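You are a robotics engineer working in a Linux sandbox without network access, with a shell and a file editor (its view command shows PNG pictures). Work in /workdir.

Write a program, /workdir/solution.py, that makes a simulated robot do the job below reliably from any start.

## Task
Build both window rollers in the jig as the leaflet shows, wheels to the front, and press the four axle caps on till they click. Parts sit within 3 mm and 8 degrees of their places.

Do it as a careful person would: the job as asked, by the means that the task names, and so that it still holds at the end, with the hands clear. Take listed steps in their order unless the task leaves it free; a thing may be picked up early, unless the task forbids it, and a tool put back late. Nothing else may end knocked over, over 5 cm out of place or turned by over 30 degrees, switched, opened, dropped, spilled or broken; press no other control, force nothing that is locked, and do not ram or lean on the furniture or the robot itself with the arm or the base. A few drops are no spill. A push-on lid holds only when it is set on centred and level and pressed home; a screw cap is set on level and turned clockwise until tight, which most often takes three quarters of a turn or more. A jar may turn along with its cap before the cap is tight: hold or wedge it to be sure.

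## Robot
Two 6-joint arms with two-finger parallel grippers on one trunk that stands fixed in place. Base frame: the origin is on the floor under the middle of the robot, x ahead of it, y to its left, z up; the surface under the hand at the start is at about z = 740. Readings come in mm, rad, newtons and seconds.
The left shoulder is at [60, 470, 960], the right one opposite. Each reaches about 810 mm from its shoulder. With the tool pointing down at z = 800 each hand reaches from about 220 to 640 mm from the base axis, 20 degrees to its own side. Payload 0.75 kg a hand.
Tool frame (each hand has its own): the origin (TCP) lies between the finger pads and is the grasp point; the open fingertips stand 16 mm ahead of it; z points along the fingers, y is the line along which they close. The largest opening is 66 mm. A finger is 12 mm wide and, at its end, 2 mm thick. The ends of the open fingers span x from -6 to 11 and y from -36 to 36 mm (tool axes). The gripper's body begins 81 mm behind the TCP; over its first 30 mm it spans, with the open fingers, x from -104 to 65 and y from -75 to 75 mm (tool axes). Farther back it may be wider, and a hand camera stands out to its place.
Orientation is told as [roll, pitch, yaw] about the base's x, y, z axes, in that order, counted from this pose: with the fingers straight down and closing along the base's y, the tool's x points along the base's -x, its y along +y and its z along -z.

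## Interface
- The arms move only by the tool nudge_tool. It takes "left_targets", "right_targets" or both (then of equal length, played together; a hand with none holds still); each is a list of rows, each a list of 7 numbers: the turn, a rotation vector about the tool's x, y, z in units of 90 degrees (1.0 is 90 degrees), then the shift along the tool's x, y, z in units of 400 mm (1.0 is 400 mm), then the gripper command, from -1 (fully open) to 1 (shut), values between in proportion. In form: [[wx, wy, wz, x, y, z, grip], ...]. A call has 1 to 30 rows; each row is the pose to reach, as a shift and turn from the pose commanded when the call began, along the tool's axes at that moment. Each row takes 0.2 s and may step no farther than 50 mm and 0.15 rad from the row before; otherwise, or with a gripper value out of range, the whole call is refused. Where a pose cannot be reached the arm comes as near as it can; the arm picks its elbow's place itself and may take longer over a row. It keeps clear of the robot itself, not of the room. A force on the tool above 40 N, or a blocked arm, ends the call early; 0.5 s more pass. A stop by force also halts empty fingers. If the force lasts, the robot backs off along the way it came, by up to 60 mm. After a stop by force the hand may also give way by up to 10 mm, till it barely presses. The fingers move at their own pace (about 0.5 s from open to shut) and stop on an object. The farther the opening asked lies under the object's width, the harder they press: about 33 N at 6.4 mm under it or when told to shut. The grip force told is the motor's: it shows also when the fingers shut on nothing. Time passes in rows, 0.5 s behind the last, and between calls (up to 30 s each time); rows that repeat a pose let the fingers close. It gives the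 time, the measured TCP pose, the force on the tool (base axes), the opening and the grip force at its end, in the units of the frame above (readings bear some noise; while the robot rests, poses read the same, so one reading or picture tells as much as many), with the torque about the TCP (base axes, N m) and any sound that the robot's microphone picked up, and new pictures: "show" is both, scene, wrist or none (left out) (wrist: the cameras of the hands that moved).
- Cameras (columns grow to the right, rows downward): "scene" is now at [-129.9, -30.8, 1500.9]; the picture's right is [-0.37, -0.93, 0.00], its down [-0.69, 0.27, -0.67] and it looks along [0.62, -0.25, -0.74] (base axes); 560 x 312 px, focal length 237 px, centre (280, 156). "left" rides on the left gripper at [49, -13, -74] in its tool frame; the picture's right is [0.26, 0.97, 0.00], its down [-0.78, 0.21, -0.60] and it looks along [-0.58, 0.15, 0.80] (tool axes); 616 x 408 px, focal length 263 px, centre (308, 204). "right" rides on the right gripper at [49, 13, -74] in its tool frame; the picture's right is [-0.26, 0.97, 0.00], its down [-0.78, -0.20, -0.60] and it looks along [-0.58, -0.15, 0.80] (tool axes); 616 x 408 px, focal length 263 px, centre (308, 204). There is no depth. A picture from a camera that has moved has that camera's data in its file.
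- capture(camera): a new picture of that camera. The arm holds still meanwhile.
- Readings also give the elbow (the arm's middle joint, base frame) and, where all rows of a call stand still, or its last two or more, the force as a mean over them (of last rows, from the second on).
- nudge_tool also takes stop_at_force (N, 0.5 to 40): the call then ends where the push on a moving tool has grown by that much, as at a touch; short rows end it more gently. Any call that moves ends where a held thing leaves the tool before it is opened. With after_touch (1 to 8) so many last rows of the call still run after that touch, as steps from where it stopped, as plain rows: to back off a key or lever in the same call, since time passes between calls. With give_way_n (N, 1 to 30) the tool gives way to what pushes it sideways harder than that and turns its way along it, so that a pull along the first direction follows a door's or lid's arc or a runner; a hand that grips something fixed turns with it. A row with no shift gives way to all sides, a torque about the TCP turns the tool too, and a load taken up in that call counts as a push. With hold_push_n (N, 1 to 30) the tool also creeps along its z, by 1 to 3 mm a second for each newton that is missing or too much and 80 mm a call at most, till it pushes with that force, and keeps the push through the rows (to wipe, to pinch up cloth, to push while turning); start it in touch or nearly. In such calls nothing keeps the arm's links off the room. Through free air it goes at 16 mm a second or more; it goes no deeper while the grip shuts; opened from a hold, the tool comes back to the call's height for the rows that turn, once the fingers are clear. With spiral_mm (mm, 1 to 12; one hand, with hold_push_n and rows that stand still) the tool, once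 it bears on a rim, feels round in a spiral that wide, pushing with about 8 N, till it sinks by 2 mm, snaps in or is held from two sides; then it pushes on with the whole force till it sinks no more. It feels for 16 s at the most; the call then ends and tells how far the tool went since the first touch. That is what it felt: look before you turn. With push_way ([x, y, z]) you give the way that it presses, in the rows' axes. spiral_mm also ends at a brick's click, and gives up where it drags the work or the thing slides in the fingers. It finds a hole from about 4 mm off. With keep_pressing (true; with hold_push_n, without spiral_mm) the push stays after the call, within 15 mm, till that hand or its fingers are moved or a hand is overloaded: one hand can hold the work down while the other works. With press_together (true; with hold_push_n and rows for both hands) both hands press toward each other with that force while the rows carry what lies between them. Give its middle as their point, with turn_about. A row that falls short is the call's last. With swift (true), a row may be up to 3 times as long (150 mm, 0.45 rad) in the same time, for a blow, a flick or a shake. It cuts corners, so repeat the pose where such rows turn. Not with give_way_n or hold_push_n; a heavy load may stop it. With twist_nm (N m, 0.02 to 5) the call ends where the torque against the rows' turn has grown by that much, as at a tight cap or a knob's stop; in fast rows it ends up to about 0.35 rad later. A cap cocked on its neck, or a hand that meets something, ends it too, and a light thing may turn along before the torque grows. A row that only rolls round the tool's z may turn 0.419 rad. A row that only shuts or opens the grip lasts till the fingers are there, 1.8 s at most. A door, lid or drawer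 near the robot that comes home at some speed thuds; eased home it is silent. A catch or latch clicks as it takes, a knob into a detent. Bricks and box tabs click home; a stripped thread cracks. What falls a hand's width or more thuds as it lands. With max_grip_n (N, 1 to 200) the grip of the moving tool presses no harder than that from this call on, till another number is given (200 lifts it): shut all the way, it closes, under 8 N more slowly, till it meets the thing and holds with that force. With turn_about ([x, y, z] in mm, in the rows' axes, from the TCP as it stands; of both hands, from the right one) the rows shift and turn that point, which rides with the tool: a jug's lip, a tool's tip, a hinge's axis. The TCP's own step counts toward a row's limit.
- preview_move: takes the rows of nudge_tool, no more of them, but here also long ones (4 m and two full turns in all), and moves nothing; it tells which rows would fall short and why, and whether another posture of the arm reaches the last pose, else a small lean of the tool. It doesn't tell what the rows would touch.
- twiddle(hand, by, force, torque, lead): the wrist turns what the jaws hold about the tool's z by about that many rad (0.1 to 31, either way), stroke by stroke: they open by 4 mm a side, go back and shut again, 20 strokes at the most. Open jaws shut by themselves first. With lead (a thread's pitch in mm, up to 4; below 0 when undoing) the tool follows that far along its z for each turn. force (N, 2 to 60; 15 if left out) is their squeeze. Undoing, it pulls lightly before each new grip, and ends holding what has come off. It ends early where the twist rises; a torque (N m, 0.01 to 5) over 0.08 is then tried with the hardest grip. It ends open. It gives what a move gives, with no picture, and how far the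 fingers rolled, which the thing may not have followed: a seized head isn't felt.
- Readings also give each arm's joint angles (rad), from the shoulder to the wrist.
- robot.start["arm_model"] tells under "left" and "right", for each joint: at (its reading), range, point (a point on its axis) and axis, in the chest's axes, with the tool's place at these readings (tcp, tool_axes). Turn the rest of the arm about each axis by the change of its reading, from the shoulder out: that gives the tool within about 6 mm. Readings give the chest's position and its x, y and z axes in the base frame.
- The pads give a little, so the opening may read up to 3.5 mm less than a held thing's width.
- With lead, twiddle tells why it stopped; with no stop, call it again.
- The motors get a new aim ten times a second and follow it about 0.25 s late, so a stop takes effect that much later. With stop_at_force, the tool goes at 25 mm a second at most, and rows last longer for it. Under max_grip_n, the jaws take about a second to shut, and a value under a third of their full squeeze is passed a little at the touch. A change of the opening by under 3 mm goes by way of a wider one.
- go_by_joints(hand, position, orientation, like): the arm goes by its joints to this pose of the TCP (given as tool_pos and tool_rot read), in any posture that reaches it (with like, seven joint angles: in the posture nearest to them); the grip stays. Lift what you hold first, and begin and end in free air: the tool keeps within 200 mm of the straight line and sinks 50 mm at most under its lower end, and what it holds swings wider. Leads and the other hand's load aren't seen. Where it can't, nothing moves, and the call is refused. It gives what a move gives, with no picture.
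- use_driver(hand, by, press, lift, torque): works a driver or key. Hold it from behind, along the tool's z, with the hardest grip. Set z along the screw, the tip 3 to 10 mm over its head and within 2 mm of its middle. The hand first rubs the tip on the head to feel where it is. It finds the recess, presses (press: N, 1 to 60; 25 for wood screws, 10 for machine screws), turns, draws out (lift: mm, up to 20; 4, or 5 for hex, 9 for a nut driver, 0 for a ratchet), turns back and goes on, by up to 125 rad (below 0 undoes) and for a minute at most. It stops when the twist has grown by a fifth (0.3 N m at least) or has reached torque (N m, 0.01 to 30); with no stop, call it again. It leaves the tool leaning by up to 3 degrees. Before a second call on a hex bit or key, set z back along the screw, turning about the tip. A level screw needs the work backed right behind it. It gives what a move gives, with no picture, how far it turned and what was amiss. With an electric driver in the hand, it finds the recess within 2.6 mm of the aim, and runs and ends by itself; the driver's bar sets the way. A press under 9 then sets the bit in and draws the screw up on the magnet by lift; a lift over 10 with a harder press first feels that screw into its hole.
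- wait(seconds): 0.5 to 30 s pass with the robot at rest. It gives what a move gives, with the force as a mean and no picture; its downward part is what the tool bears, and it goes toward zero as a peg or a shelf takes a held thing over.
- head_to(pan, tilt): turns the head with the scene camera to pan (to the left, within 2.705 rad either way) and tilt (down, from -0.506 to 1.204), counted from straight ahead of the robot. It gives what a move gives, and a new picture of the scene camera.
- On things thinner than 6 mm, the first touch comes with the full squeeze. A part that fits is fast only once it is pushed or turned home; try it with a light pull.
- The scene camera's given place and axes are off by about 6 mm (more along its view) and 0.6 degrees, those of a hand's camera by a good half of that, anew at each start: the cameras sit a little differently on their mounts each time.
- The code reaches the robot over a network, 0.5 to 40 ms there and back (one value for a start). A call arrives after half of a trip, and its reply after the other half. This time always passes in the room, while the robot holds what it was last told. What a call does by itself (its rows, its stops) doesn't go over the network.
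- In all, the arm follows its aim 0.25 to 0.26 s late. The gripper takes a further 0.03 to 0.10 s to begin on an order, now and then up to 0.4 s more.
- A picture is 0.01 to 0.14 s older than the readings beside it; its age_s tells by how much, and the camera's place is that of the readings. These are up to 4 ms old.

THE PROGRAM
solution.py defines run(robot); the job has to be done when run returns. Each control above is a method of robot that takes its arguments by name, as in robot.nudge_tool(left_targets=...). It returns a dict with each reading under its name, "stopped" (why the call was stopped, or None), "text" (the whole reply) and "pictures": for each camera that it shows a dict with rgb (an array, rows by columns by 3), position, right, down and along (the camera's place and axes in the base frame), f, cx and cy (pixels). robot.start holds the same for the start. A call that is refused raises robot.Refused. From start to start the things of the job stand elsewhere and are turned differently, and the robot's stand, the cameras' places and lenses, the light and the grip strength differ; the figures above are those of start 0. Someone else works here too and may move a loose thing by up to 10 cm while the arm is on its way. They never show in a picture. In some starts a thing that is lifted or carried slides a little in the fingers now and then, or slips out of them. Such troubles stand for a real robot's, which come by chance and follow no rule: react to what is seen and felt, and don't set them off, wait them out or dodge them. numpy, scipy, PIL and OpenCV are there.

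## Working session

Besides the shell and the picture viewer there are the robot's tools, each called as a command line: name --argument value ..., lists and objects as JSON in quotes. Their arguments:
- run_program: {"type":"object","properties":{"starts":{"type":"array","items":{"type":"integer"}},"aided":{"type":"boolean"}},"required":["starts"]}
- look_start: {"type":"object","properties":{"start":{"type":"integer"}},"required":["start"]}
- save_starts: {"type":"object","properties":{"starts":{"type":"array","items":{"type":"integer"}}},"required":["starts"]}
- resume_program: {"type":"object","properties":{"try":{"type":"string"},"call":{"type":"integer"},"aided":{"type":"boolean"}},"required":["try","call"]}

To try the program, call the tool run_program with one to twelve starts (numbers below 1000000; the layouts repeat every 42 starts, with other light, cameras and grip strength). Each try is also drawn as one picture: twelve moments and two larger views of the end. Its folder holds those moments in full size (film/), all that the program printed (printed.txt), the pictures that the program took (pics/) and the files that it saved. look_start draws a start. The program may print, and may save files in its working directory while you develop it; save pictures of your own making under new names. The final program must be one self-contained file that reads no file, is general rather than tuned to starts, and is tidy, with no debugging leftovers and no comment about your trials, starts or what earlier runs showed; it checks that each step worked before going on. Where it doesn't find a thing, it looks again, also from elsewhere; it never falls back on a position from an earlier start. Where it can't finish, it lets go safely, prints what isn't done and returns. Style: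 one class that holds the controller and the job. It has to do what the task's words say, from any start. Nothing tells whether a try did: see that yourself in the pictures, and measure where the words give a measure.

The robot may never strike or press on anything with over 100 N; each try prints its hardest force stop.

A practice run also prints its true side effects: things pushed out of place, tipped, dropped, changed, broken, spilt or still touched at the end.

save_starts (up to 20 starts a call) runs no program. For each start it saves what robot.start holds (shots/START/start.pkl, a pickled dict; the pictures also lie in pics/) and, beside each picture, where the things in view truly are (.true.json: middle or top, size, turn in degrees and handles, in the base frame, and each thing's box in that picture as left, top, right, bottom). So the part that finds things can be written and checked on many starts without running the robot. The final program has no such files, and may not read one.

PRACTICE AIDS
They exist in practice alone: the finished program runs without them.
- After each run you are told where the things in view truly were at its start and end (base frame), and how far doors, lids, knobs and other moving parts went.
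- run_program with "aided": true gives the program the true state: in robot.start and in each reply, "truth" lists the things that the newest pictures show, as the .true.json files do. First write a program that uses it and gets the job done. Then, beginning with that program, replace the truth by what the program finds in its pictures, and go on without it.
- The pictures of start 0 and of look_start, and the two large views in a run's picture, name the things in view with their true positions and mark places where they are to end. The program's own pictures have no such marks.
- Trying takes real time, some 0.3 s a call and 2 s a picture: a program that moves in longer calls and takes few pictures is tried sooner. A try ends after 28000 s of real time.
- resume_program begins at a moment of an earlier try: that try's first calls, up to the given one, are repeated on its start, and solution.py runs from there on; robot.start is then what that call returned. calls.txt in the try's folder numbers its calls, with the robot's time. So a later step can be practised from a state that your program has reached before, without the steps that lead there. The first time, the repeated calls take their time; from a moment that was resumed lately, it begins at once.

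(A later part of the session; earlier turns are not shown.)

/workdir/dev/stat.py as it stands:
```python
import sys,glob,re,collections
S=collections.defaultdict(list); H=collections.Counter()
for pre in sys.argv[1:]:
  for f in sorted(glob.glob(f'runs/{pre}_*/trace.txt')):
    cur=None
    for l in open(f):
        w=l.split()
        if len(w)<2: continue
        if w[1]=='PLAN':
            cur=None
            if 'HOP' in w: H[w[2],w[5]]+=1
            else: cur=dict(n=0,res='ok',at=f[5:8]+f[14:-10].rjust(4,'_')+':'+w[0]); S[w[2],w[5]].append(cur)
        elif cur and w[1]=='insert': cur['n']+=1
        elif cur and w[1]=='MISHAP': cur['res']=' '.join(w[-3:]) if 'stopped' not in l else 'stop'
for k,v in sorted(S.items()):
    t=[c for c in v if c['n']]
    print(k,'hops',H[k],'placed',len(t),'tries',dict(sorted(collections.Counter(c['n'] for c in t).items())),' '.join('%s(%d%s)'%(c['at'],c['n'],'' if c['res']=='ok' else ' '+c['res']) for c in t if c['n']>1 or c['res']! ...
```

```bash
cd /workdir && cat src/plan.py && cat src/shapes.py && ls dev && cat dev/odds.py dev/drop2.py dev/long.py && cat build.sh
```

```text
# The parts: how they are gripped and where they go.

LEANS = (5, 15, 25, 33, 39, 43, 46, 55, 65, 75)  # Degrees by which the fingers may lean from the vertical.
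STEEP = np.radians(50)  # With more lean, a part can be picked up but not be set down level.


def grips(x, y, low, touch, azimuths, width, opening, cost=0.0, ahead=0.0, leans=LEANS):
    """Ways to pinch a part at (x, y): the fingertips' middle at the height touch, their corners not under low."""
    ways = []
    for azimuth in np.radians(azimuths):
        for lean in np.radians(leans):
            rot, past = leaning(azimuth, lean), ahead * np.sin(lean) * np.array([np.cos(azimuth), np.sin(azimuth)])
            middle = np.r_[past + (x, y), max(touch, low + 4.9 * np.sin(lean))]
            ways.append(SimpleNamespace(pose=frame(rot, middle - rot @ TIP), width=width, opening=opening, lean=lean,
                                        cost=cost + (lean - 0.4) ** 2 + 0.5 * ramp(lean, 0.68, 0.8)))
    return ways


def rim_grips(x, y, z, azimuths, width, cost):
    """Ways to pinch a part that has fallen over between its top and its bottom, the fingertips at (x, y, z)."""
    rots = [leaning(azimuth, np.pi / 2) @ about(2, side * np.pi / 2)
            for azimuth in np.radians(azimuths) for side in (-1, 1)]
    return [SimpleNamespace(pose=frame(rot, (x, y, z) - rot @ TIP), width=width, opening=width + 10, lean=np.pi / 2,
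                            cost=cost) for rot in rots]


def housing_grips():
    """By the back wall, or else by an axle, which can be reached also when the housing lies on its side."""
    ways = grips(0, 12.75, 6.6, 9, (0, 180), 4.5, 13)
    for x in (-31, 31):
        for azimuth in range(0, 360, 20):
            along = np.cos(np.radians(azimuth))
            cost = 1.3 + along ** 2 + 0.7 * (x * along > 10)
            ways += grips(x, -7, 13, 17, [azimuth], 6, 16, cost, 3, (15, 27, 36, 43))
        ways += grips(x, -7, 14, 0, (70, 90, 110), 6, 16, 1.3, 3, (60, 75, 90, 105))
        ways += grips(x, -7, 16, 0, (250, 270, 290), 6, 16, 1.3, 3, (55, 68))
    return ways


def spacer_grips():
    """By two opposite sides, by two opposite corners, or by its faces."""
    ways = grips(0, 0, 5.3, 0, [0], 20.8, 31, ahead=4) + grips(0, 0, 5.3, 0, [90], 24.6, 35, ahead=4)
    for skew, cost in ((0, 1.5), (5, 1.6), (10, 3)):
        ways += grips(0, 0, 4.2, 0, np.unique(np.add.outer((50, 130), (-skew, skew))), 32, 42, cost, 6 + skew / 6)
    return ways + rim_grips(0, 0, 4.7, range(0, 180, 12), 9.4, 3)


def plate_grips():
    """By the faces of the upright tab, by its ends, or by a long edge when the plate lies upside down."""
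    return (grips(0, 4, 6.5, 9, (0, 180), 3.1, 14) + grips(0, 4, 7, 11, (90, 270), 24, 35, 0.5, 2)
            + grips(0, 4, 7, 11, (78, 102, 258, 282), 24, 35, 1.0, 3)
            + grips(0, 4, 7, 11, (69, 111, 249, 291), 23.5, 35, 2.0, 4)
            + [grip for x in (-22, 22) for y in (-7, 7)
               for grip in rim_grips(x, y, 1.25, np.arange(-30, 31, 15) - 90 * np.sign(y), 2.5, 3)])


# The kinds, in the leaflet's order. Their seats are poses on the kind of thing named by "on". Over its seat, a part
# first meets it at the height "entry", is safely caught by it under "home", and is let go at about "release".
# It looks the same after a "turns"-th of a full turn, and also upside down if it is "two_faced".
KINDS = {
    'housing': SimpleNamespace(
        on='jig', seats=[flat(x, 0, 16, -np.pi / 2) for x in (34, -34)], entry=7.8, home=2.2, release=0,
        turns=1, two_faced=False, grips=housing_grips()),
    'wheel': SimpleNamespace(
        on='housing', seats=[flat(x, -7, 4.5) for x in (-31, 31)], entry=21.5, home=18.3, release=13,
        turns=24, two_faced=True, grips=grips(0, 0, 1.8, 4.3, [0], 29.6, 40, ahead=2)),
    'spacer': SimpleNamespace(
        on='housing', seats=[flat(0, -3.2, 4.5)], entry=8.4, home=7.1, release=6.8,
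        turns=2, two_faced=True, grips=spacer_grips()),
    'plate': SimpleNamespace(
        on='housing', seats=[flat(0, 0, 14.7)], entry=11.3, home=3.5, release=0,
        turns=1, two_faced=False, grips=plate_grips()),
    'cap': SimpleNamespace(
        on='housing', seats=[flat(x, -7, 17.2) for x in (-31, 31)], entry=8.8, home=0, release=0,
        turns=24, two_faced=False, grips=grips(0, 0, 3, 5.5, [0], 13.9, 25, ahead=2)),
}


def tipped(shape, grip):
    """How a grip puts a part down over a spot: a steep one sets it on its edge, from where it falls flat."""
    axis = np.cross(UP, grip.pose[:3, 2]) / np.sin(grip.lean)
    rot = turn(axis * (grip.lean - 0.66) * (grip.lean > STEEP))
    return frame(rot, -(shape.points @ rot[2]).min() * UP)


def spun(target, pose, kind):
    """Of the poses that look like the target, the one that is turned most like this pose."""
    step = 2 * np.pi / KINDS[kind].turns
    return target @ flat(0, 0, 0, step * np.round(yaw_of(np.linalg.inv(target) @ pose) / step))


def seat_pose(seat):
    return seat.on.pose @ seat.pose


def seated_pose(part):
    return spun(seat_pose(part.seat), part.pose, part.kind)


def is_fallen(part):
    return part.pose[2, 3] > TABLE + 3 or part.pose[2, 2] < 0.99


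def is_near(part, seat):
    """Whether a part that has fallen might lie in a seat."""
    pose = np.linalg.inv(spun(seat_pose(seat), part.pose, part.kind)) @ part.pose
    twist = abs(yaw_of(pose)) if len(part.shape.boxes) else 0
    return np.linalg.norm(pose[:3, 3] / (3, 3, 5)) < 1 and twist < 0.08 and pose[2, 2] > 0.98


def overlaps(thing, other):
    """Whether the other thing stands so near that both cannot be where they seem."""
    reach = thing.shape.points[:, :2].max(0) + other.shape.points[:, :2].max(0).min() - 2
    place = np.abs((np.linalg.inv(thing.pose) @ other.pose)[:3, 3])
    if is_fallen(thing) or is_fallen(other):
        return thing.kind == other.kind and np.linalg.norm(place) < 8
    return np.linalg.norm(place[:2] / reach, 4 if len(thing.shape.boxes) else 2) < 1


# Keeping clear of things.

def map_cells(points):
    """Where points lie on a height map."""
    return points[..., 1::-1] + (900, 0)


def relief(placed):
    """Maps of the height over the bench, with everything widened by 1 mm (close), 4 mm (fair) and 11 mm (wide)."""
    heights, pieces = np.zeros((1000, 1800), np.float32), []
    heights[:190] = 100  # The robot's own stand.
    for shape, pose in placed:
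        pieces += [apply(pose, np.stack(np.meshgrid(*box.T), -1).reshape(-1, 3)) for box in shape.boxes]
        pieces += [apply(pose, np.array([(x + radius * np.cos(a), y + radius * np.sin(a), z)
                                         for a in np.arange(16) * np.pi / 8 for z in ends]))
                   for x, y, radius, *ends in shape.posts]
    for piece in sorted(pieces, key=lambda piece: piece[:, 2].max()):
        hull = cv2.convexHull(map_cells(piece).round().astype(np.int32))
        cv2.fillConvexPoly(heights, hull, piece[:, 2].max() - TABLE)
    return SimpleNamespace(**{name: cv2.dilate(heights, cv2.getStructuringElement(cv2.MORPH_ELLIPSE, (size, size)))
                              for name, size in (('close', 3), ('fair', 9), ('wide', 23))})


def clearance(heights, points):
    """How far the lowest of each set of points stays above a height map."""
    return (points[..., 2] - TABLE - lookup(heights, map_cells(points))).min(-1)


# The shapes of the things: solids that hide and hinder, and edges that show in pictures.

def new_shape():
    return SimpleNamespace(boxes=[], posts=[], lines=[], rings=[], tubes=[])


def add_box(shape, x, y, z, edges='tbv'):
    """A box with those of its top, bottom and vertical edges that show in pictures."""
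    x, y = sorted(x), sorted(y)
    shape.boxes.append(list(zip(x, y, z)))
    corners = [(x[0], y[0]), (x[1], y[0]), (x[1], y[1]), (x[0], y[1])]
    for a, b in zip(corners, corners[1:] + corners[:1]):
        ends = {'t': ((*a, z[1]), (*b, z[1])), 'b': ((*a, z[0]), (*b, z[0])), 'v': ((*a, z[0]), (*a, z[1]))}
        shape.lines += [ends[edge] for edge in edges]


def add_post(shape, x, y, radius, z, edges='tv'):
    """An upright cylinder, with its edges named like those of a box."""
    shape.posts.append((x, y, radius, *z))
    shape.rings += [(x, y, radius, z[edge == 't']) for edge in edges if edge in 'tb']
    if 'v' in edges:
        shape.tubes.append((x, y, radius, *z))


def jig_shape():
    shape, top = new_shape(), 16.0
    add_box(shape, (-66.6, 66.6), (-84, 84), (0, top), 'tv')
    for row in (-34, 34):
        for side in (-1, 1):
            shape.rings += [(np.sign(row) * 57.8, side * 75.8, 3.7, top + 0.6)] * 4  # The screws stand out most.
            add_box(shape, (row + side * 16.8, row + side * 21.5), (-50, 50), (top, top + 3.8), '')
            add_box(shape, (row - 15, row + 15), (side * 57.7, side * 64.5), (top, top + 7.8), 't')
            shape.lines += [((row + side * x, -50, top + z), (row + side * x, 50, top + z))
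                            for x, z in ((15.5, 0), (16.8, 3.8), (21.5, 3.8), (21.5, 0))]
            shape.lines += [((row - 15, side * y, top), (row + 15, side * y, top)) for y in (56.5, 64.5)]
    return sampled(shape)


def housing_shape():
    shape, floor, top = new_shape(), 4.5, 14.7
    add_box(shape, (-48, 48), (-15, 15), (0, floor), '')
    add_box(shape, (-48, 48), (10.5, 15), (0, top), '')
    shape.lines += [((-x, y, z), (x, y, z)) for x, y, z in (
        (56, -15, 0), (56, 15, 0), (48, -15, floor), (48, 10.5, floor), (48, 10.5, top), (48, 15, top))]
    for side in (-1, 1):
        add_box(shape, (side * 48, side * 56), (-15, 15), (0, top), 'tv')
        shape.lines += [((side * x, -15, z), (side * x, 15, z)) for x, z in ((56, 0), (48, floor))]
        for x, y, radius, tip, height in ((31, -7, 3, 2, 26), (6.5, -3.2, 1.95, 1.15, 12.9)):
            add_post(shape, side * x, y, radius, (floor, height - 1.1), 'v')
            add_post(shape, side * x, y, tip, (height - 1.1, height), 't')
    return sampled(shape)


def wheel_shape():
    shape = new_shape()
    add_post(shape, 0, 0, 14.95, (0, 9.3), 'tb')
    shape.rings += [(0, 0, 6.8, 9.3), (0, 0, 3.3, 9.3)]
    return sampled(shape)


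def spacer_shape():
    shape = new_shape()
    add_box(shape, (-12.5, 12.5), (-10.47, 10.47), (0, 9.4))
    shape.rings += [(x, 0, 2.3, 9.4) for x in (-6.5, 6.5)]
    return sampled(shape)


def plate_shape():
    shape = new_shape()
    add_box(shape, (-56, 56), (-15, 15), (0, 2.5), 't')
    add_box(shape, (-11.9, 11.9), (2.45, 5.6), (2.5, 17.6))
    add_box(shape, (-55.6, 55.6), (-14.6, 14.6), (0, 1), 'b')  # This and the lower rings show only from below.
    shape.rings += [(x, -7, 3.4, z) for x in (-31, 31) for z in (0, 2.5)]
    return sampled(shape)


def cap_shape():
    shape = new_shape()
    add_post(shape, 0, 0, 6.85, (0, 9.9), 'tbv')
    add_post(shape, 0, 0, 5, (9.9, 12.1), 't')
    shape.rings.append((0, 0, 3.2, 0))
    return sampled(shape)


def finger_shape(width):
    """The edges by which both fingers stand out in their own camera, in tool axes."""
    shape = new_shape()
    for side in (-1, 1):
        tip = np.array([[8.42, 2.0, 16.2], [-1.33, 0, 16.2], [8.42, 0, 16.2]]) + [0, width / 2, 0]
        lines = [(tip[0], tip[0] + [6.97, 14.55, -34]), (tip[1], tip[1] + [-14.83, 4.03, -42]), (tip[1], tip[2])]
        shape.lines += list(np.array(lines) * [1, side, 1])
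    return sampled(shape)


def bench_shape():
    """What stands tall around the jig, in its axes: the leaning leaflets and the kit of the next work place."""
    shape = new_shape()
    for z in range(0, 290, 6):
        for y in ((-300, 218), (400, 850)):
            add_box(shape, (98 + 0.36 * z, 260), y, (z, z + 6))
    for x, y in ((-45, 358), (-97, 443), (30, 426)):
        add_post(shape, x, y, 30, (0, 127))
    add_box(shape, (-225, -145), (412, 450), (0, 142))
    add_box(shape, (-240, 96), (470, 850), (0, 60))
    return sampled(shape)


def sampled(shape):
    """Adds points along the shape's edges, a millimetre apart, with their directions and strand numbers."""
    points, tangents = [], []
    for a, b in np.array(shape.lines, float):
        length = np.linalg.norm(b - a)
        count = max(1, int(length))
        points.append(a + np.outer((np.arange(count) + 0.5) / count, b - a))
        tangents.append(np.tile((b - a) / length, (count, 1)))
    for x, y, radius, z in shape.rings:
        angle = np.linspace(0, 2 * np.pi, int(2 * np.pi * radius), endpoint=False)
        points.append(np.c_[x + radius * np.cos(angle), y + radius * np.sin(angle), 0 * angle + z])
        tangents.append(np.c_[-np.sin(angle), np.cos(angle), 0 * angle])
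    shape.strands = np.repeat(np.arange(len(points)), [len(strand) for strand in points])
    shape.points, shape.tangents = np.vstack(points), np.vstack(tangents)
    shape.boxes = np.array(shape.boxes, float).reshape(-1, 2, 3)
    shape.radius = np.hypot(*shape.points[:, :2].T).max()
    shape.height = shape.points[:, 2].max()
    shape.middle = (0.5 * shape.points[:, 2].mean() + 0.2 * shape.height) * UP
    return shape


SHAPES = {'jig': jig_shape(), 'housing': housing_shape(), 'wheel': wheel_shape(), 'spacer': spacer_shape(),
          'plate': plate_shape(), 'cap': cap_shape()}
BENCH = bench_shape()
BENCH_AREA = ((-242, 245), (-293, 410))  # The ranges of x and y, in the jig's axes.
all.pkl
ana.py
ax.py
ba.py
ba2.py
ba3.pkl
ba3.py
ba4.py
base0.py
base1.py
c0.pkl
cams.pkl
capcol.py
col.py
collect.py
collect2.py
drop.py
drop2.py
drops.py
ed.py
err.py
err2.py
exp1.py
fallen.py
fallen2.py
fing.py
flytest.py
hooks.py
hunt.py
ins.py
kin.py
lay.py
lay2.py
lg.py
logw.py
long.py
looks_012_start11.pkl
looks_014_start11.pkl
looks_014_start15.pkl
looks_014_start5.pkl
mask.py
mem.py
mount.pkl
odds.py
only.py
ortho.py
plantest.py
ps.py
q.py
replay.py
same.py
seat.py
shape0.py
shapes_dim.py
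sheet.py
slips.py
stat.py
survey.py
t1.py
t10.py
t11.py
t12.py
t13.py
t14.py
t15.py
t16.py
t17.py
t18.py
t19.py
t2.py
t20.py
t21.py
t22.py
t23.py
t24.py
t25.py
t26.py
t27.py
t28.py
t29.py
t3.py
t30.py
t31.py
t32.py
t4.py
t5.py
t6.py
t7.py
t8.py
t9.py
tr.sh
v1.py
vw.py
zoom.py

_ODDS = {'housing': 0.2, 'wheel': 0.0, 'spacer': 0.7, 'plate': 0.9, 'cap': 0.0}

import os as _os
_rng = np.random.default_rng(_os.getpid())
_place = RollerBuilder.place
_ODDS = globals().get('_ODDS', {'housing': 0.45, 'wheel': 0.12, 'spacer': 0.4, 'plate': 0.6, 'cap': 0.12})


def _drop_place(self, plan):
    arm, part = plan.arm, plan.part
    done = self.__dict__.setdefault('dropped', [])
    if not plan.seat or part.kind in done or _rng.random() > _ODDS[part.kind]:
        return _place(self, plan)
    done.append(part.kind)
    self.rise(arm, CARRY)
    high = raised(plan.put, min(CARRY, CARRY + 8 - tip_height(plan.put)))
    mode = _rng.integers(3)
    if mode == 0: high[:2, 3] += _rng.normal(0, 25, 2); high[2, 3] += 5
    q = self.joints_for(arm, high)
    self.fly(arm, q if np.isfinite(awkwardness(q)) else self.joints_for(arm, raised(plan.put, 50)))
    if mode == 2:
        self.look_holding(arm)
        self.poise(arm, self.goal_of(plan), KINDS[part.kind].entry + 11, part.pose[:3, 3])
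    at = self.tool(arm) @ part.pose
    arm.opening = plan.grip.width + 12
    self.drive(arm, [arm.aim] * 8)
    _say('DROP', part.kind, mode, _p(at), 'seat', _p(plan.goal))
    if mode == 2: self.rise(arm, CARRY)
    self.set_opening(arm, 0)
    raise RuntimeError('the %s slipped out (test)' % part.kind)


RollerBuilder.place = _drop_place

_LIMIT = 4500
#!/bin/bash
cd /workdir
if [ "$1" = final ]; then cat src/kin.py src/shapes.py src/vision.py src/find.py src/plan.py src/job.py > solution.py
else cat src/kin.py src/shapes.py src/vision.py src/find.py src/plan.py src/job.py dev/hooks.py $@ dev/logw.py > solution.py; fi
python3 -m py_compile solution.py && wc -l solution.py
```

```bash
cd /workdir && cat src/kin.py && cat dev/hooks.py dev/logw.py dev/ed.py
```

```text
"""Builds two window rollers in their jig, in the leaflet's order: housings, wheels, spacers, plates, caps.

The arms' readings are too coarse for this. So edge models of the things are matched in the hand cameras' pictures,
and a Kalman filter learns from each match both where the things are and by how much the arms err.

Lengths are in mm and angles in rad. A pose is a 4 x 4 matrix, a twist is a shift followed by a rotation vector, a
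spread is a covariance (or a list of standard deviations), and q holds the six joint angles of an arm.
"""
import re
from types import SimpleNamespace

import cv2
import numpy as np
from scipy.spatial.transform import Rotation

TABLE = 740.0
DOWN, UP = np.diag([-1.0, 1.0, -1.0]), np.array([0.0, 0.0, 1.0])


# Poses.

def ramp(value, low, high):
    """Rises from 0 to 1 as the value goes from low to high."""
    return np.clip((value - low) / (high - low), 0, 1)


def about(axis, angle):
    """The rotation about the x, y or z axis (0, 1 or 2) by one or many angles."""
    angle = np.asarray(angle, float)
    i, j = (axis + 1) % 3, (axis + 2) % 3
    rot = np.zeros(angle.shape + (3, 3))
    rot[..., axis, axis] = 1
    rot[..., i, i] = rot[..., j, j] = np.cos(angle)
    rot[..., j, i] = np.sin(angle)
    rot[..., i, j] = -np.sin(angle)
    return rot


def frame(rot, pos):
    rot, pos = np.asarray(rot, float), np.asarray(pos, float)
    out = np.zeros(np.broadcast_shapes(rot.shape[:-2], pos.shape[:-1]) + (4, 4))
    out[..., :3, :3], out[..., :3, 3], out[..., 3, 3] = rot, pos, 1
    return out


def flat(x, y, z, yaw=0.0):
    """A level pose."""
    return frame(about(2, yaw), np.stack(np.broadcast_arrays(x, y, z), -1))


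def turn(vector):
    return cv2.Rodrigues(np.asarray(vector, float))[0]


def turn_of(rot):
    return Rotation.from_matrix(rot).as_rotvec()


def yaw_of(pose):
    return np.arctan2(pose[1, 0] - pose[0, 1], pose[0, 0] + pose[1, 1])


def apply(pose, points):
    return points @ np.swapaxes(pose[..., :3, :3], -1, -2) + pose[..., None, :3, 3]


def carried(pose, point):
    """Where one point of a thing is when the thing has this pose."""
    return apply(pose, point[None])[0]


def shifted(pose, twist):
    """The pose moved and turned about its own origin, along the axes it is given in."""
    return frame(turn(twist[3:]) @ pose[..., :3, :3], pose[..., :3, 3] + twist[:3])


def raised(pose, height):
    return frame(pose[..., :3, :3], pose[..., :3, 3] + np.multiply.outer(height, UP))


def twist_between(pose, goal):
    return np.r_[goal[:3, 3] - pose[:3, 3], turn_of(goal[:3, :3] @ pose[:3, :3].T)]


def lever(offset):
    """What a twist at one point comes to at another point, that far away."""
    return np.block([[np.eye(3), np.cross(offset, np.eye(3))], [np.zeros((3, 3)), np.eye(3)]])


def twist_axes(rot):
    """The matrix that turns both halves of a twist."""
    return np.kron(np.eye(2), rot)


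# The arms.

HANDS = ('left', 'right')
SHOULDER = {'left': np.array([60.0, 470.0, 960.0]), 'right': np.array([60.0, -470.0, 960.0])}
SENSE = {'left': np.array([-1, 1, 1, -1, 1, -1]), 'right': np.ones(6)}  # The signs of the joints' readings.
UPPER, FORE, HAND = np.hypot(59.55, 300.0), 300.0, 199.75  # The links' lengths.
BEND = np.arctan2(59.55, 300.0)  # The crook of the upper arm.
STIFFNESS = np.array([43.0, 265.0, 227.0, 10.0, 37.0, 10.4])  # Of the joints, in N m per rad.
TIP = np.array([3.55, 0.0, 16.2])  # The middle between the fingertips, in tool axes.
WIDE = 66.0  # The largest opening.


def nominal_mount(side):
    """A hand camera's pose in tool axes; the side is 1 for the left hand and -1 for the right."""
    rot = [[side * 0.2559, -0.7757, -0.5769], [0.9667, side * 0.2053, side * 0.1528], [0, -0.5967, 0.8024]]
    return frame(Rotation.from_matrix(rot).as_matrix(), [48.56, -side * 12.9, -73.5])


MOUNT = {'left': nominal_mount(1), 'right': nominal_mount(-1)}


def forward(hand, q):
    """Tool pose and, for each joint, a point on its axis and the axis."""
    q = np.moveaxis(q, -1, 0)
    yaw = about(2, q[0])
    arm = yaw @ about(1, q[1] + q[2])
    rolled = arm @ about(2, q[3])
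    rot = rolled @ about(1, q[4]) @ about(2, q[5])
    elbow = SHOULDER[hand] + UPPER * (yaw @ about(1, q[1] + BEND))[..., 2]
    wrist = elbow + FORE * arm[..., 2]
    points = np.stack(np.broadcast_arrays(SHOULDER[hand], SHOULDER[hand], elbow, wrist, wrist, wrist), -2)
    axes = np.stack([yaw[..., 2], yaw[..., 1], yaw[..., 1], arm[..., 2], rolled[..., 1], rot[..., 2]], -2)
    return frame(rot, wrist + HAND * rot[..., 2]), points, axes


def jacobian(hand, q, point):
    """How each joint shifts and turns a point that rides with the tool."""
    _, points, axes = forward(hand, q)
    return np.vstack([np.cross(axes, point - points).T, axes.T])


def inverse(hand, pose):
    """Joint angles (elbow up, wrist bent forward) of one or many poses; NaN where too far."""
    wrist = pose[..., :3, 3] - HAND * pose[..., :3, 2] - SHOULDER[hand]
    cosine = ((wrist ** 2).sum(-1) - UPPER ** 2 - FORE ** 2) / (2 * UPPER * FORE)
    fold = np.arccos(np.where(np.abs(cosine) <= 1, cosine, np.nan))
    yaw = np.arctan2(wrist[..., 1], wrist[..., 0])
    pitch = (np.arctan2(np.hypot(wrist[..., 0], wrist[..., 1]), wrist[..., 2])
             - np.arctan2(FORE * np.sin(fold), UPPER + FORE * np.cos(fold)))
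    rest = np.swapaxes(about(2, yaw) @ about(1, pitch + fold), -1, -2) @ pose[..., :3, :3]
    return np.stack([yaw, pitch - BEND, fold + BEND, np.arctan2(rest[..., 1, 2], rest[..., 0, 2]),
                     np.arccos(np.clip(rest[..., 2, 2], -1, 1)),
                     np.arctan2(rest[..., 2, 1], -rest[..., 2, 0])], -1)


def leaning(azimuth, lean):
    """Tool axes with the fingers leaning toward the azimuth and the camera on their upper side."""
    return about(2, azimuth) @ about(1, -np.asarray(lean)) @ np.diag([1.0, -1.0, -1.0])


def read_pose(reply, hand):
    rot = Rotation.from_euler('xyz', reply[hand + '_tool_rot']).as_matrix() @ DOWN
    return frame(rot, reply[hand + '_tool_pos'])


def read_joints(reply, hand):
    """The coarse joint readings, sharpened by the reading of the tool's pose."""
    q = np.delete(reply[hand + '_joint angles'], 2) * SENSE[hand]
    pose, grain = forward(hand, q)[0], np.repeat([0.08, 0.0004], 3)
    slopes = jacobian(hand, q, pose[:3, 3]) / grain[:, None]
    gap = twist_between(pose, read_pose(reply, hand)) / grain
    return q + np.linalg.solve(slopes.T @ slopes + np.eye(6) / 0.0006 ** 2, slopes.T @ gap)


def friction_lag(hand, q):
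    """How far each joint rests from its aim after it has turned forward, and after it has turned back."""
    tool, points, axes = forward(hand, q)
    shoulder, elbow, wrist = points[..., 1, :], points[..., 2, :], points[..., 3, :]
    weights = [(7.8, (shoulder + elbow) / 2), (7.4, (elbow + wrist) / 2),
               (8.3, 0.55 * wrist + 0.45 * tool[..., :3, 3])]
    load = [sum(weight * (np.cross(UP, middle - points[..., joint, :]) * axes[..., joint, :]).sum(-1)
                for weight, middle in weights[joint - 1:]) / 1000 for joint in (1, 2, 3)]
    load = np.stack([0 * load[0], *load, 0 * load[0], 0 * load[0]], -1)
    return ((load * [0, 0.85, 0, 9, 0, 0] + [-1.9, -0.65, 1, -2.7, -3.4, -4.2]) / 1000,
            (load * [0, 4.26, 5.04, 9, 0, 0] + [1.9, 2.77, -2.8, 2.7, 4.1, 4.2]) / 1000)


def awkwardness(q):
    """A cost for a posture, which grows toward the joints' limits and is endless beyond them."""
    within = ((q > (-2.6, -1.6, 0.43, -1.9, 0.28, -2.92)) & (q < (2.6, 1.2, 2.7, 1.9, 2.08, 2.92))).all(-1)
    cost = 3.5 * ramp(q[..., 1], 1.05, 1.2) ** 3 + ramp(-q[..., 4], -0.6, -0.28) ** 2 + 0.4 * q[..., 3] ** 2
    return np.where(within, cost + ramp(np.abs(q[..., 5]), 2.6, 2.92) + ramp(q[..., 4], 1.8, 2.08), np.inf)


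def finger_corners(width):
    """Corners of the convex pieces of each finger, from its tip to its slide, in tool axes."""
    tip = [(-1.4, 0, 16.2), (8.5, 0, 16.2), (-1.4, 2, 16.2), (8.5, 2, 16.2)]
    waist = [(-16.3, 3.4, -26), (17.3, 3.4, -26), (-16.3, 20, -26), (17.3, 20, -26)]
    root = [(-27, 2.5, -56), (27, 2.5, -56), (-27, 26, -56), (27, 26, -56)]
    knuckle = [(-18, 10, -36), (22.5, 10, -36), (-18, 24, -36), (22.5, 24, -36)]
    slide = [(-27, 3, -80), (27, 3, -80), (-27, 30, -80), (27, 30, -80)]
    pieces = np.array([tip + waist, waist + root, knuckle + root, root + slide]) + [0, width / 2, 0]
    return np.concatenate([pieces, pieces * [1, -1, 1]])


def finger_points(opening):
    """Points all over both fingers, in tool axes."""
    low, high = finger_corners(0)[:2].reshape(2, 2, 4, 3).transpose(1, 0, 2, 3)
    cuts = [low[0] + share * (high[0] - low[0]) for share in (0, 0.08, 0.17, 0.28, 0.4, 0.6, 0.8, 1)] + [high[1]]
    points = np.concatenate([np.concatenate([cut, (cut + cut[[1, 3, 0, 2]]) / 2]) for cut in cuts])
    points = points + np.multiply.outer(opening, [[0, 0.5, 0]])
    return np.concatenate([points, points * [1, -1, 1]], -2)


def body_points(hand, q, tool):
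    """Points on the gripper's rail, bracket, camera and wrist, and under the forearm."""
    own = [(x, y, z) for x, z in ((-25, -81), (25, -81), (-35, -111)) for y in np.linspace(-75, 75, 9)]
    own += [(x, y, z) for x, z in ((-104, -97), (-85, -94), (-65, -90), (65, -68), (80, -110)) for y in (-28, 0, 28)]
    own += [(x, y, z) for x, y in ((-38, 0), (38, 0), (0, -38), (0, 38)) for z in (-140, -170, -200, -230)]
    _, points, axes = forward(hand, q)
    forearm = [points[..., 3, :] + share * (points[..., 2, :] - points[..., 3, :]) + side * axes[..., 1, :] - 40 * UP
               for share in (0, 0.1, 0.2, 0.35) for side in (-25, 0, 25)]
    return np.concatenate([apply(tool, np.array(own, float)), np.stack(forearm, -2)], -2)


def tip_height(tool):
    return carried(tool, TIP)[2] - TABLE


import sys as _sys, time as _time
_T = open('trace.txt', 'w'); _D = [0]; _N = [0]; _LOG = [None]
np.set_printoptions(suppress=True, precision=2, linewidth=200)


def _say(*a):
    print('%4d' % _N[0], ' ' * _D[0] + ' '.join(map(str, a)), file=_T, flush=True)


def _wrap(name, before=None, after=None):
    f = getattr(RollerBuilder, name, None)
    if f is None: return
    def g(s, *a, **k):
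        if before: before(s, *a, **k)
        _D[0] += 1
        try: r = f(s, *a, **k)
        except (RuntimeError, ValueError) as e:
            if not hasattr(e, 'said'):
                _say('MISHAP', name, e); e.said = 1
                if not isinstance(e, RuntimeError): import traceback; _say('CRASH', traceback.format_exc()[-900:])
            raise
        finally: _D[0] -= 1
        if after: after(s, r, *a, **k)
        return r
    setattr(RollerBuilder, name, g)


def _p(pose): return np.r_[pose[:3, 3], np.degrees(yaw_of(pose))].round(1)
def _call(s, r, name, **k):
    _N[0] += 1
    for l in s.reading['text'].split('\n'):
        if not l.startswith(('left', 'right', 'clock', 'chest', 'head', 'stops so')) and l.strip() and 'picture' not in l[:30]: _say('TEXT', l[:160])
def _sight(s, fit, arm, view, thing, start=None):
    if fit: view.__dict__.setdefault('fits', []).append((thing.kind, bool(thing.holder), fit.good, fit.score, fit.edges.share, fit.surprise, fit.pose, fit.twist, fit.edges.pixels.astype(np.float32)))
def _look(s, r, arm, view=None):
    fits = r.__dict__.pop('fits', [])
    _say('look', arm.name[0], *['%s%s%s%.2f/%.1f/%.0f' % (k[:2], '*' * h, '=' if g else '!', sc, sh, su) for k, h, g, sc, sh, su, *_ in fits if h or not g or k in ('jig', 'housing', 'fingers')], 'n', len(s.things))
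    if arm.load: _say(' held', arm.load.pose[:3, 3], 'tilt', np.degrees(turn_of((s.tool(arm) @ arm.load.pose)[:3, :3] @ about(2, -yaw_of(s.tool(arm) @ arm.load.pose)))[:2]), 'w', s.reading[arm.name + '_grip_width'])
    s.robot._put('look', {}, dict(n=_N[0], hand=arm.name, fits=fits, back=r.back, mount=s.mount(arm), error=arm.error, tool=s.tool(arm), width=s.reading[arm.name + '_grip_width'],
                                  things=[(t.kind, t.holder and t.holder.name, t.pose, bool(t.seat)) for t in s.things]))
def _plan(s, p, kind, *a):
    gi = [g is p.grip for g in KINDS[kind].grips].index(True)
    _say('PLAN', kind, p.arm.name, 'grip w%.0f az%.0f lean%.0f' % (p.grip.width, np.degrees(np.arctan2(p.grip.pose[1, 2], p.grip.pose[0, 2])), np.degrees(np.arccos(-p.grip.pose[2, 2]))), 'cost %.1f' % p.cost, _p(p.part.pose), '->', _p(p.goal), 'seat' if p.seat else 'HOP', 'clock', s.reading['clock'], 'cpu %.0f' % _time.process_time())
def _slide0(s, arm, *a, **k): s._q0 = s.joints(arm); s._a0 = arm.aim
def _slide(s, r, arm, point, goal, wrist=None, *a, **k):
    q = s.joints(arm)
    _say('slide', 'err', (apply(s.tool(arm), point[None])[0] - goal), 'z %.1f' % (goal[2] - TABLE), 'dq', (1000 * (q - s._q0)).round().astype(int), 'da', (1000 * (arm.aim - s._a0)).round().astype(int), 'lag', (1000 * (q - arm.aim)).round().astype(int))
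_wrap('locate', lambda s, arm, *a: setattr(s, '_v0', s.spread[arm.slot.start, arm.slot.start]), lambda s, r, arm, *a: (r is None or s.spread[arm.slot.start, arm.slot.start] > s._v0) and _say('LOCATE', 'lost' if r is None else 'doubt'))
_wrap('call', None, _call); _wrap('sight', None, _sight); _wrap('look', None, _look); _wrap('plan', None, _plan); _wrap('slide', _slide0, _slide)
_wrap('survey', None, lambda s, r: [_say('thing', t.kind, _p(t.pose)) for t in s.things] + [_say(a.name, np.degrees(a.error[:6]), a.error[6:9], a.error[15:18]) for a in s.arms])
_wrap('set_opening', None, lambda s, r, arm, o: _say('open', o, r))
_wrap('lower', None, lambda s, r, plan, h, *a, **k: _say('lower to %.1f got %.1f' % (h, r), s.reading[plan.arm.name + '_contact_force']))
_wrap('fly', None, lambda s, r, arm, goal, *a, **k: _say('fly', arm.name, goal, 'err', (1000 * (s.joints(arm) - goal)).round().astype(int)))
_wrap('press', lambda s, *a, **k: _say('press'), lambda s, r, *a, **k: _say('pressed', r))
_wrap('glide', None, lambda s, r, arm, aims, *a, **k: len(aims) == 1 and _say('glide', s.tool(arm)[:3, 3], s.reading[arm.name + '_contact_force'], (1000 * (s.joints(arm) - arm.aim)).round().astype(int)))
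_wrap('sits', lambda s, arm, view, part: _say('SEAT', part.kind, twist_between(seated_pose(part), part.pose) * [1, 1, 1, 57, 57, 57], '%.2f' % part.score), lambda s, r, *a: r or _say('UNSEATED'))
for _n in ('pick', 'place', 'align', 'search', 'free_hand', 'release', 'confirm', 'insert', 'tamp'): _wrap(_n, lambda s, *a, _n=_n, **k: _say(_n))
_wrap('find_jig', None, lambda s, r, view, *a: _say('JIG', r and (round(r.score, 2), _p(np.linalg.inv(view.back) @ r.pose))))
_wrap('survey', None, lambda s, r: s.robot._put('survey', {}, dict(things=[(t.kind, t.pose) for t in s.things])))
_wrap('hunt', lambda s, kind, spot: s.missing(kind) and _say('HUNT', kind, spot, 'cpu %.0f' % _time.process_time()), None)
_unearth = unearth
def unearth(*a):
    p = _unearth(*a)
    _say('UNEARTH', p is not None and (_p(p), 'tilt %.0f' % np.degrees(np.arccos(p[2, 2]))))
    return p
_wrap('add', None, lambda s, r, arm, view, kind, fit: r and s.jig and any(t is s.jig for t in s.things) and _say('ADD', kind, _p(r.pose), '%.2f' % r.score))


import pickle as _pickle, time as _time


class _Logged:
    def __init__(s, robot):
        s._r = robot; s.start = robot.start; s.Refused = robot.Refused
        s._f = open('log.pkl', 'wb'); s._t = _time.time(); s._put('start', {}, robot.start)
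    def _put(s, name, k, o):
        o = dict(o)
        if o.get('pictures'):
            o['pictures'] = {c: {**p, 'rgb': cv2.imencode('.png', p['rgb'])[1]} for c, p in o['pictures'].items()}
        o['real'] = _time.time() - s._t; o['cpu'] = _time.process_time()
        _pickle.dump((name, k, o), s._f); s._f.flush()
    def __getattr__(s, name):
        def call(**k):
            o = getattr(s._r, name)(**k); s._put(name, k, o); return o
        return call


_run = run


def run(robot):
    import signal, faulthandler
    limit = globals().get('_LIMIT', 1500)
    def late(*a): raise SystemError('watchdog')
    try:
        signal.signal(signal.SIGALRM, late); signal.alarm(limit)
    except ValueError: pass
    faulthandler.dump_traceback_later(limit + 30, exit=True, file=open('hang.txt', 'w'))
    _run(_Logged(robot))
    signal.alarm(0); faulthandler.cancel_dump_traceback_later()
class Ed:
    def __init__(s,p): s.p='/workdir/src/'+p; s.s=open(s.p).read()
    def rep(s,a,b):
        assert s.s.count(a)==1,(s.s.count(a),a)
        s.s=s.s.replace(a,b); return s
    def between(s,a,b,new):
        i=s.s.index(a); j=s.s.index(b,i); s.s=s.s[:i]+new+s.s[j:]; return s
    def save(s): open(s.p,'w').write(s.s)
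```

```bash
cd /workdir && cat src/find.py && cat dev/fallen2.py && cat dev/tr.sh && ls runs | tail -20
```

```text
# Finding a part that stands on the bench.

def doubt_on_bench(view, kind, doubt):
    """The spread (camera axes) of a thing that stands level and whose place is known to so many millimetres."""
    shape, axes = SHAPES[kind], twist_axes(view.back[:3, :3])
    turning = 1.3 * doubt / shape.radius if len(shape.boxes) else 0.001
    return axes @ np.diag([doubt, doubt, 0.7 * doubt, 0.01, 0.01, turning]) ** 2 @ axes.T


def best_way_round(view, kind, pose, doubt):
    """The best fit of a part that stands on the bench near this pose (camera axes), whichever way round."""
    turns = KINDS[kind].turns
    fits = [match(view, SHAPES[kind], pose @ flat(0, 0, 0, yaw), doubt_on_bench(view, kind, doubt))
            for yaw in ((0, np.pi / turns) if turns <= 2 else (0,))]
    return max(filter(None, fits), key=lambda fit: fit.score, default=None)


def tint(view, kind):
    """How much each pixel's colour, told as its difference from the bench's wood, looks like that of a kind."""
    colour = view.colour - view.wood
    light, red, yellow = colour.mean(2), colour[..., 0] - colour[..., 1], colour[..., 1] - colour[..., 2]
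    grey = ramp(-yellow, 0.06, 0.14) * ramp(-red, -0.1, 0.04)
    return {'housing': grey, 'wheel': grey * ramp(light, 0.0, 0.2), 'spacer': ramp(red, 0.15, 0.35),
            'cap': np.maximum(grey * ramp(-light, -0.35, -0.15), ramp(-light, 1.0, 1.4)),
            'plate': np.maximum(ramp(yellow, 0.04, 0.14) * ramp(-red, -0.1, -0.04), ramp(light, 0.2, 0.4))}[kind]


def stencil(shape, yaw, cell):
    """A filter that sets a shape's footprint against the ground around it."""
    size = int((shape.radius + 10) / cell)
    grid = np.moveaxis(np.mgrid[-size:size + 1, -size:size + 1], 0, -1) * cell @ about(2, yaw)[:2, :2]
    half = np.abs(shape.points[:, :2]).max(0)
    outside = (np.abs(grid) - half).max(-1) if len(shape.boxes) else np.linalg.norm(grid, axis=-1) - shape.radius
    inner, outer = outside < -1, (outside > 3) & (outside < 9)
    return (inner / inner.sum() - outer / outer.sum()).astype(np.float32)


def patches(view, pixels, usable, kind, cell, yaws):
    """Cells of a grid on the bench, with a yaw each, where the colours suggest a part; the likeliest first."""
    likeness = usable * cv2.remap(tint(view, kind), pixels.astype(np.float32), None, cv2.INTER_LINEAR)
    answers = np.array([cv2.filter2D(likeness, -1, stencil(SHAPES[kind], yaw, cell)) for yaw in yaws])
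    best, gap, found = answers.max(0) * usable, int(max(12, SHAPES[kind].radius / 3) / cell), []
    while len(found) < 8 and best.max() > 0.3:
        row, column = np.unravel_index(best.argmax(), best.shape)
        found.append(((row, column), yaws[answers[:, row, column].argmax()]))
        best[max(row - gap, 0):row + gap, max(column - gap, 0):column + gap] = 0
    return found


# Finding a part that has fallen and may lie any way up.

def blurred(field, blur):
    """A field of edge directions, smoothed and brought back to about its former strength."""
    real, imaginary = (cv2.GaussianBlur(half, (0, 0), blur) for half in (field.real, field.imag))
    return np.hypot(1, blur / 1.5) * (real + 1j * imaginary)


def aspects(shape, count=200, size=48):
    """Directions to see a shape from, and for each a sample of the edges that then show, and how much they tell."""
    z, angle = np.linspace(0.995, -0.995, count), np.arange(count) * 2.4
    ways = np.c_[np.sqrt(1 - z ** 2) * np.cos(angle), np.sqrt(1 - z ** 2) * np.sin(angle), z]
    samples, sizes = [], []
    for way in ways:
        eye = 220 * way + shape.middle
        points, tangents, strands = outline(shape, eye)
        weights = ~covered(shape, eye, points, -0.12) * np.linalg.norm(np.cross(tangents, way), axis=1)
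        marks = np.cumsum(weights / np.sqrt(np.maximum(np.bincount(strands)[strands], 25)))
        chosen = np.searchsorted(marks, (np.arange(size) + 0.5) / size * marks[-1])
        samples.append(np.stack([points, tangents])[:, chosen])
        sizes.append((marks[-1], np.linalg.svd(np.cross(points - shape.middle, way), compute_uv=False)[:2].prod()))
    length, area = (np.array(sizes) / np.max(sizes, 0)).T
    return SimpleNamespace(ways=ways, samples=np.array(samples), weights=length ** 0.5 * ramp(area, 0, 0.75))


def plausibility(clues, shape, aspect, ground, poses, blur):
    """How well a shape at each of many poses explains the pictures' edges and colours, and rests on the ground."""
    total = 0
    for view in clues:
        seen = view.back @ poses
        way = ((-np.einsum('nji,nj->ni', seen[:, :3, :3], seen[:, :3, 3]) - shape.middle) @ aspect.ways.T).argmax(1)
        own, tangents = np.moveaxis(aspect.samples[way], 1, 0)
        pixels, middle = project(view, apply(seen, own)), project(view, apply(seen, shape.middle[None]))
        along = (project(view, apply(seen, own + tangents)) - pixels) @ (1, 1j)
        edges = (-lookup(view.novel[blur], pixels) * (along.conj() / (np.abs(along) + 1e-6)) ** 2).real.mean(1)
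        inside, outside = (lookup(view.tint, middle + scale * (pixels - middle)).mean(1) for scale in (0.7, 1.7))
        total = total + aspect.weights[way] * (edges + 0.3 * inside) - 0.15 * outside
    return total / len(clues) - unrest(shape, ground, poses)


def unrest(shape, ground, poses):
    """A cost for hovering over the ground's upper bound or sinking into its lower one."""
    points = apply(poses, shape.points[::1 + len(shape.points) // 60])
    over, under = (clearance(heights, points) for heights in ground)
    return 0.02 * (np.clip(over - 2, 0, 12) + np.clip(-under - 2, 0, 12))


def guesses(view, shape, chance, count=12000):
    """Poses of a shape where the view's colours suggest it, at any yaw and height, most of them near upright."""
    spots = chance.choice(view.odds.size, count, p=view.odds.ravel() / view.odds.sum())
    eye, pixels = np.linalg.inv(view.back), np.transpose(np.unravel_index(spots, view.odds.shape)[::-1])
    rays = np.c_[(pixels - view.centre) / view.f, np.ones(count)] @ eye[:3, :3].T
    places = eye[:3, 3] + rays * ((TABLE + chance.uniform(3, 45, count) - eye[2, 3]) / rays[:, 2])[:, None]
    angles = chance.random((count, 3)) ** (1, 2, 1) * (2 * np.pi, np.pi, 2 * np.pi)
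    return frame(Rotation.from_euler('ZYZ', angles).as_matrix(), places) @ flat(*-shape.middle)


def ransack(clues, shape, aspect, ground, chance, brood=24):
    """Likely poses of a shape that may lie any way up: many guesses climb, and ever fewer, unlike ones go on."""
    poses = np.concatenate([guesses(view, shape, chance) for view in clues])[:, None]
    sizes = np.r_[np.full(3, 2.5 + shape.radius / 8), 0.35, 0.08 + 2 / shape.radius, 0.08 + 2 / shape.radius]
    for generation, count in enumerate(np.geomspace(700, 8, 15).astype(int)):
        batches = np.array_split(poses.reshape(-1, 4, 4), 1 + poses.size // 64000)
        scores = np.concatenate([plausibility(clues, shape, aspect, ground, some, generation // 5) for some in batches])
        scores = scores.reshape(poses.shape[:2])
        order = np.argsort(-scores.max(1))
        best = poses[order, scores.argmax(1)[order]]
        cells = np.c_[best[:, :3, 3] / 14, 1.5 * best[:, :3, 2], best[:, :3, 0] * (len(shape.boxes) > 0)].round()
        best = best[np.sort(np.unique(cells, axis=0, return_index=True)[1])[:count]]
        steps = chance.normal(0, sizes * 0.88 ** generation, (len(best), brood, 6))
        steps *= chance.random(steps.shape) < 0.5
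        steps[:, 0] = 0
        turns = Rotation.from_rotvec(steps[..., 3:].reshape(-1, 3)).as_matrix().reshape(-1, brood, 3, 3)
        poses = best[:, None] @ frame(turns, steps[..., :3] + shape.middle) @ flat(*-shape.middle)
    return best


def settle(clues, shape, pose, others):
    """Draws a rough pose onto the edges of all views; gives that pose and how well it explains them."""
    spread, marks = np.diag(np.repeat([2.5, 0.12], 3) ** 2), []
    for view in 2 * clues:
        axes, hiding = twist_axes(view.back[:3, :3]), [(other.shape, view.back @ other.pose) for other in others]
        fit = match(view, shape, view.back @ pose, axes @ spread @ axes.T, hiding, tries=1)
        marks.append(fit.score if fit else 0.25)
        if marks[-1] > 0.3:
            pose = np.linalg.inv(view.back) @ fit.pose
            spread = axes.T @ (fit.spread + 4 * bias(shape, fit.pose)) @ axes
    return pose, np.mean(marks[len(clues):])


def unearth(clues, shape, things, heights, chance):
    """The pose of a shape that lies any way up among known things and on their height map, if the views show it."""
    ground, aspect = (heights, cv2.erode(heights, np.ones((9, 9)))), aspects(shape)
    poses = ransack(clues, shape, aspect, ground, chance)
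    flips = frame([about(axis, np.pi) for axis in range(3)], 2 * np.outer((1, 1, 0), shape.middle))
    found = []
    for pose in [*poses, *(poses[:2, None] @ flips).reshape(-1, 4, 4)]:
        near = [thing for thing in things
                if np.linalg.norm((thing.pose - pose)[:3, 3]) < thing.shape.radius + shape.radius]
        pose, fine = settle(clues, shape, pose, near)
        score = plausibility(clues, shape, aspect, ground, pose[None], 2)[0] + 0.6 * fine - 0.1 * (pose[2, 2] < 0)
        found.append((score, fine, pose))
    score, fine, pose = max(found, key=lambda item: item[0])
    return pose if score > 0.8 and fine > 0.5 else None
"""fallen2.py N case...: share of random fallen poses with a feasible take (either arm)"""
import sys,time,pickle,collections,numpy as np
exec(''.join(open(f'src/{f}.py').read() for f in('kin','shapes','vision','find','plan','job')))
KIND={'roller housing':'housing','gold cover plate':'plate','red spacer':'spacer','nylon wheel':'wheel','black axle cap':'cap'}
A=pickle.load(open('dev/all.pkl','rb'))
def lay(kind,x,y,z,yaw,t,ax=0):
    rot=about(2,yaw)@about(ax,np.radians(t)); P=SHAPES[kind].points@rot.T
    return frame(rot,np.r_[np.array([x,y])-(rot@SHAPES[kind].middle)[:2],740+z-P[:,2].min()])
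def bench(r): 
    return r.uniform(-190,60),r.uniform(-200,260)
CASES={'hback':lambda r:('housing',*bench(r),0,r.uniform(0,6.3),-90),'hfront':lambda r:('housing',*bench(r),0,r.uniform(0,6.3),90),
 'hinv':lambda r:('housing',*bench(r),0,r.uniform(0,6.3),-153),
 'hjig':lambda r:('housing',r.choice([-62,0,0,58]),r.normal(0,8),16,-np.pi/2+r.normal(0,.05),r.choice([-90,90])),
 'pinv1':lambda r:('plate',*bench(r),0,r.uniform(0,6.3),139),'pinv2':lambda r:('plate',*bench(r),0,r.uniform(0,6.3),-122),
 'sflat':lambda r:('spacer',r.normal(0,1),r.normal(0,20),17,r.uniform(0,6.3),0),
 'sflat0':lambda r:('spacer',r.normal(0,1),r.normal(0,20),17,np.pi/2+r.normal(0,.3),0),
 'sside':lambda r:('spacer',r.normal(0,2),r.normal(0,20),16,r.uniform(0,6.3),90,r.integers(2)),
 'sbench':lambda r:('spacer',*bench(r),0,r.uniform(0,6.3),90,r.integers(2)),
 'sback':lambda r:('spacer',r.normal(80,3),r.normal(0,25),0,r.uniform(0,6.3),r.choice([0,90])),
 'wside':lambda r:('wheel',*bench(r),0,r.uniform(0,6.3),90),'cside':lambda r:('cap',*bench(r),0,r.uniform(0,6.3),90)}
for case in sys.argv[2:]:
    r=np.random.default_rng(1); ok=0; n=0; G=collections.Counter(); t0=time.time(); bad=[]
    while n<int(sys.argv[1]):
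        s=r.integers(42); (jx,jy),T=A[s]; c=CASES[case](r); kind=c[0]; b=RollerBuilder(SimpleNamespace(start={}))
        b.jig=b.new_thing('jig',SHAPES['jig'],flat(jx,jy,740.),np.ones(6)); b.things=[b.jig]
        for k,F in KINDS.items():
            seats=[SimpleNamespace(on=t,pose=p) for t in b.things if t.kind==F.on for p in F.seats]
            if k==kind: break
            for seat in seats: b.things.append(b.new_thing(k,SHAPES[k],seat.on.pose@seat.pose,np.ones(6))); b.things[-1].seat=seat
        later=list(KINDS)[list(KINDS).index(kind)+1:]
        for t in T:
            if KIND.get(t['name']) in later: k=KIND[t['name']]; b.things.append(b.new_thing(k,SHAPES[k],flat(*t['centre'][:2],740.,np.radians(t['yaw'])),np.ones(6)))
        pose=flat(jx,jy,0)@lay(*c); maps=b.reliefs()
        if clearance(maps.close,apply(pose,SHAPES[kind].points))<-4.5: continue
        if KINDS[kind].two_faced and pose[2,2]<0.5*pose[0,2]: pose=pose@frame(about(0,np.pi),SHAPES[kind].height*UP)
        n+=1; grips=KINDS[kind].grips; holds=np.array([g.pose for g in grips])
        cost=np.min([b.costs(a,kind,holds,pose[None],maps)[0][0] for a in b.arms],0)+np.tile([g.cost for g in grips],2)
        if np.isfinite(cost.min()): ok+=1; g=(2*grips)[cost.argmin()]; G['w%.0f/%.0f'%(g.width,np.degrees(g.lean))]+=1
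        else: bad.append((int(jx),int(np.degrees(c[4])%360)))
    print(case,'%d/%d'%(ok,n),dict(G.most_common(9)),'bad',sorted(bad)[:0],flush=True)
#!/bin/bash
awk -v a=$2 -v b=$3 '$1>=a && $1<=b' /workdir/runs/$1/trace.txt | grep -v "${4:-glide}" | grep -v 'confirm$' | uniq | cut -c1-${5:-170}
rp_015_start1
rp_015_start12
rp_015_start13
rp_015_start14
rp_015_start2
rp_015_start26
rp_015_start28
rp_015_start33
rp_015_start7
rp_015_start9
rp_016_start100
rp_016_start101
rp_016_start13
rp_016_start44
rp_016_start58
rp_016_start68
rp_016_start7
rp_016_start74
rp_020_start300
rp_020_start304
```

```bash
cd /workdir && for r in runs/025_start*; do grep -A40 'PLAN plate.*w3 ' $r/trace.txt | grep 'open 0' | head -2; done | awk '{print $4}' | sort -n | tr '\n' ' '; echo; ls runs | grep '^02[5-9]' | tr '\n' ' '; python3 dev/stat.py 025 027 | tail -40
```

```text
2.9 2.9 3.0 3.0 3.0 3.0 3.1 3.1 3.1 3.1 3.1 3.1 3.1 3.1 3.1 3.1 3.1 3.2 
025_start326 025_start327 025_start328 025_start329 025_start330 025_start331 025_start332 025_start333 025_start334 025_start335 025_start336 025_start338 026_start339 026_start340 026_start341 026_start342 026_start343 026_start344 026_start345 026_start346 026_start347 026_start348 026_start349 026_start350 027_start341 027_start344 027_start349 ('cap', 'w14') hops 2 placed 60 tries {1: 58, 2: 2} 025_334:425(2) 027_344:404(2)
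('housing', 'w4') hops 5 placed 9 tries {1: 9} 
('housing', 'w6') hops 4 placed 21 tries {1: 16, 2: 2, 4: 3} 025_326:69(2) 025_328:102(2) 025_338:82(4) 027_341:34(4) 027_344:53(4)
('plate', 'w24') hops 3 placed 22 tries {1: 17, 2: 5} 025_326:404(1 plate slipped out) 025_326:464(1 plate slipped out) 025_335:332(2) 025_338:375(2 stop) 025_338:449(2) 025_338:518(2 plate slipped out) 027_344:332(2)
('plate', 'w3') hops 14 placed 13 tries {1: 9, 2: 2, 3: 1, 4: 1} 025_328:430(2) 025_334:297(3) 027_344:299(2) 027_349:329(4 not go in)
('spacer', 'w21') hops 6 placed 12 tries {1: 7, 2: 4, 3: 1} 025_330:193(2) 025_332:240(3) 025_333:282(2) 027_344:266(2) 027_349:243(2)
('spacer', 'w25') hops 2 placed 15 tries {1: 8, 2: 6, 3: 1} 025_329:197(2) 025_331:261(2) 025_331:294(2) 025_334:218(2) 025_335:221(3) 027_341:320(2) 027_349:296(2)
('spacer', 'w32') hops 1 placed 3 tries {1: 3} 
('wheel', 'w30') hops 6 placed 60 tries {1: 50, 2: 9, 3: 1} 025_326:108(2) 025_326:167(2) 025_327:104(2) 025_329:109(2) 025_329:141(2) 025_333:109(3) 025_333:177(2) 025_338:187(2) 027_341:206(2) 027_349:112(2)
```

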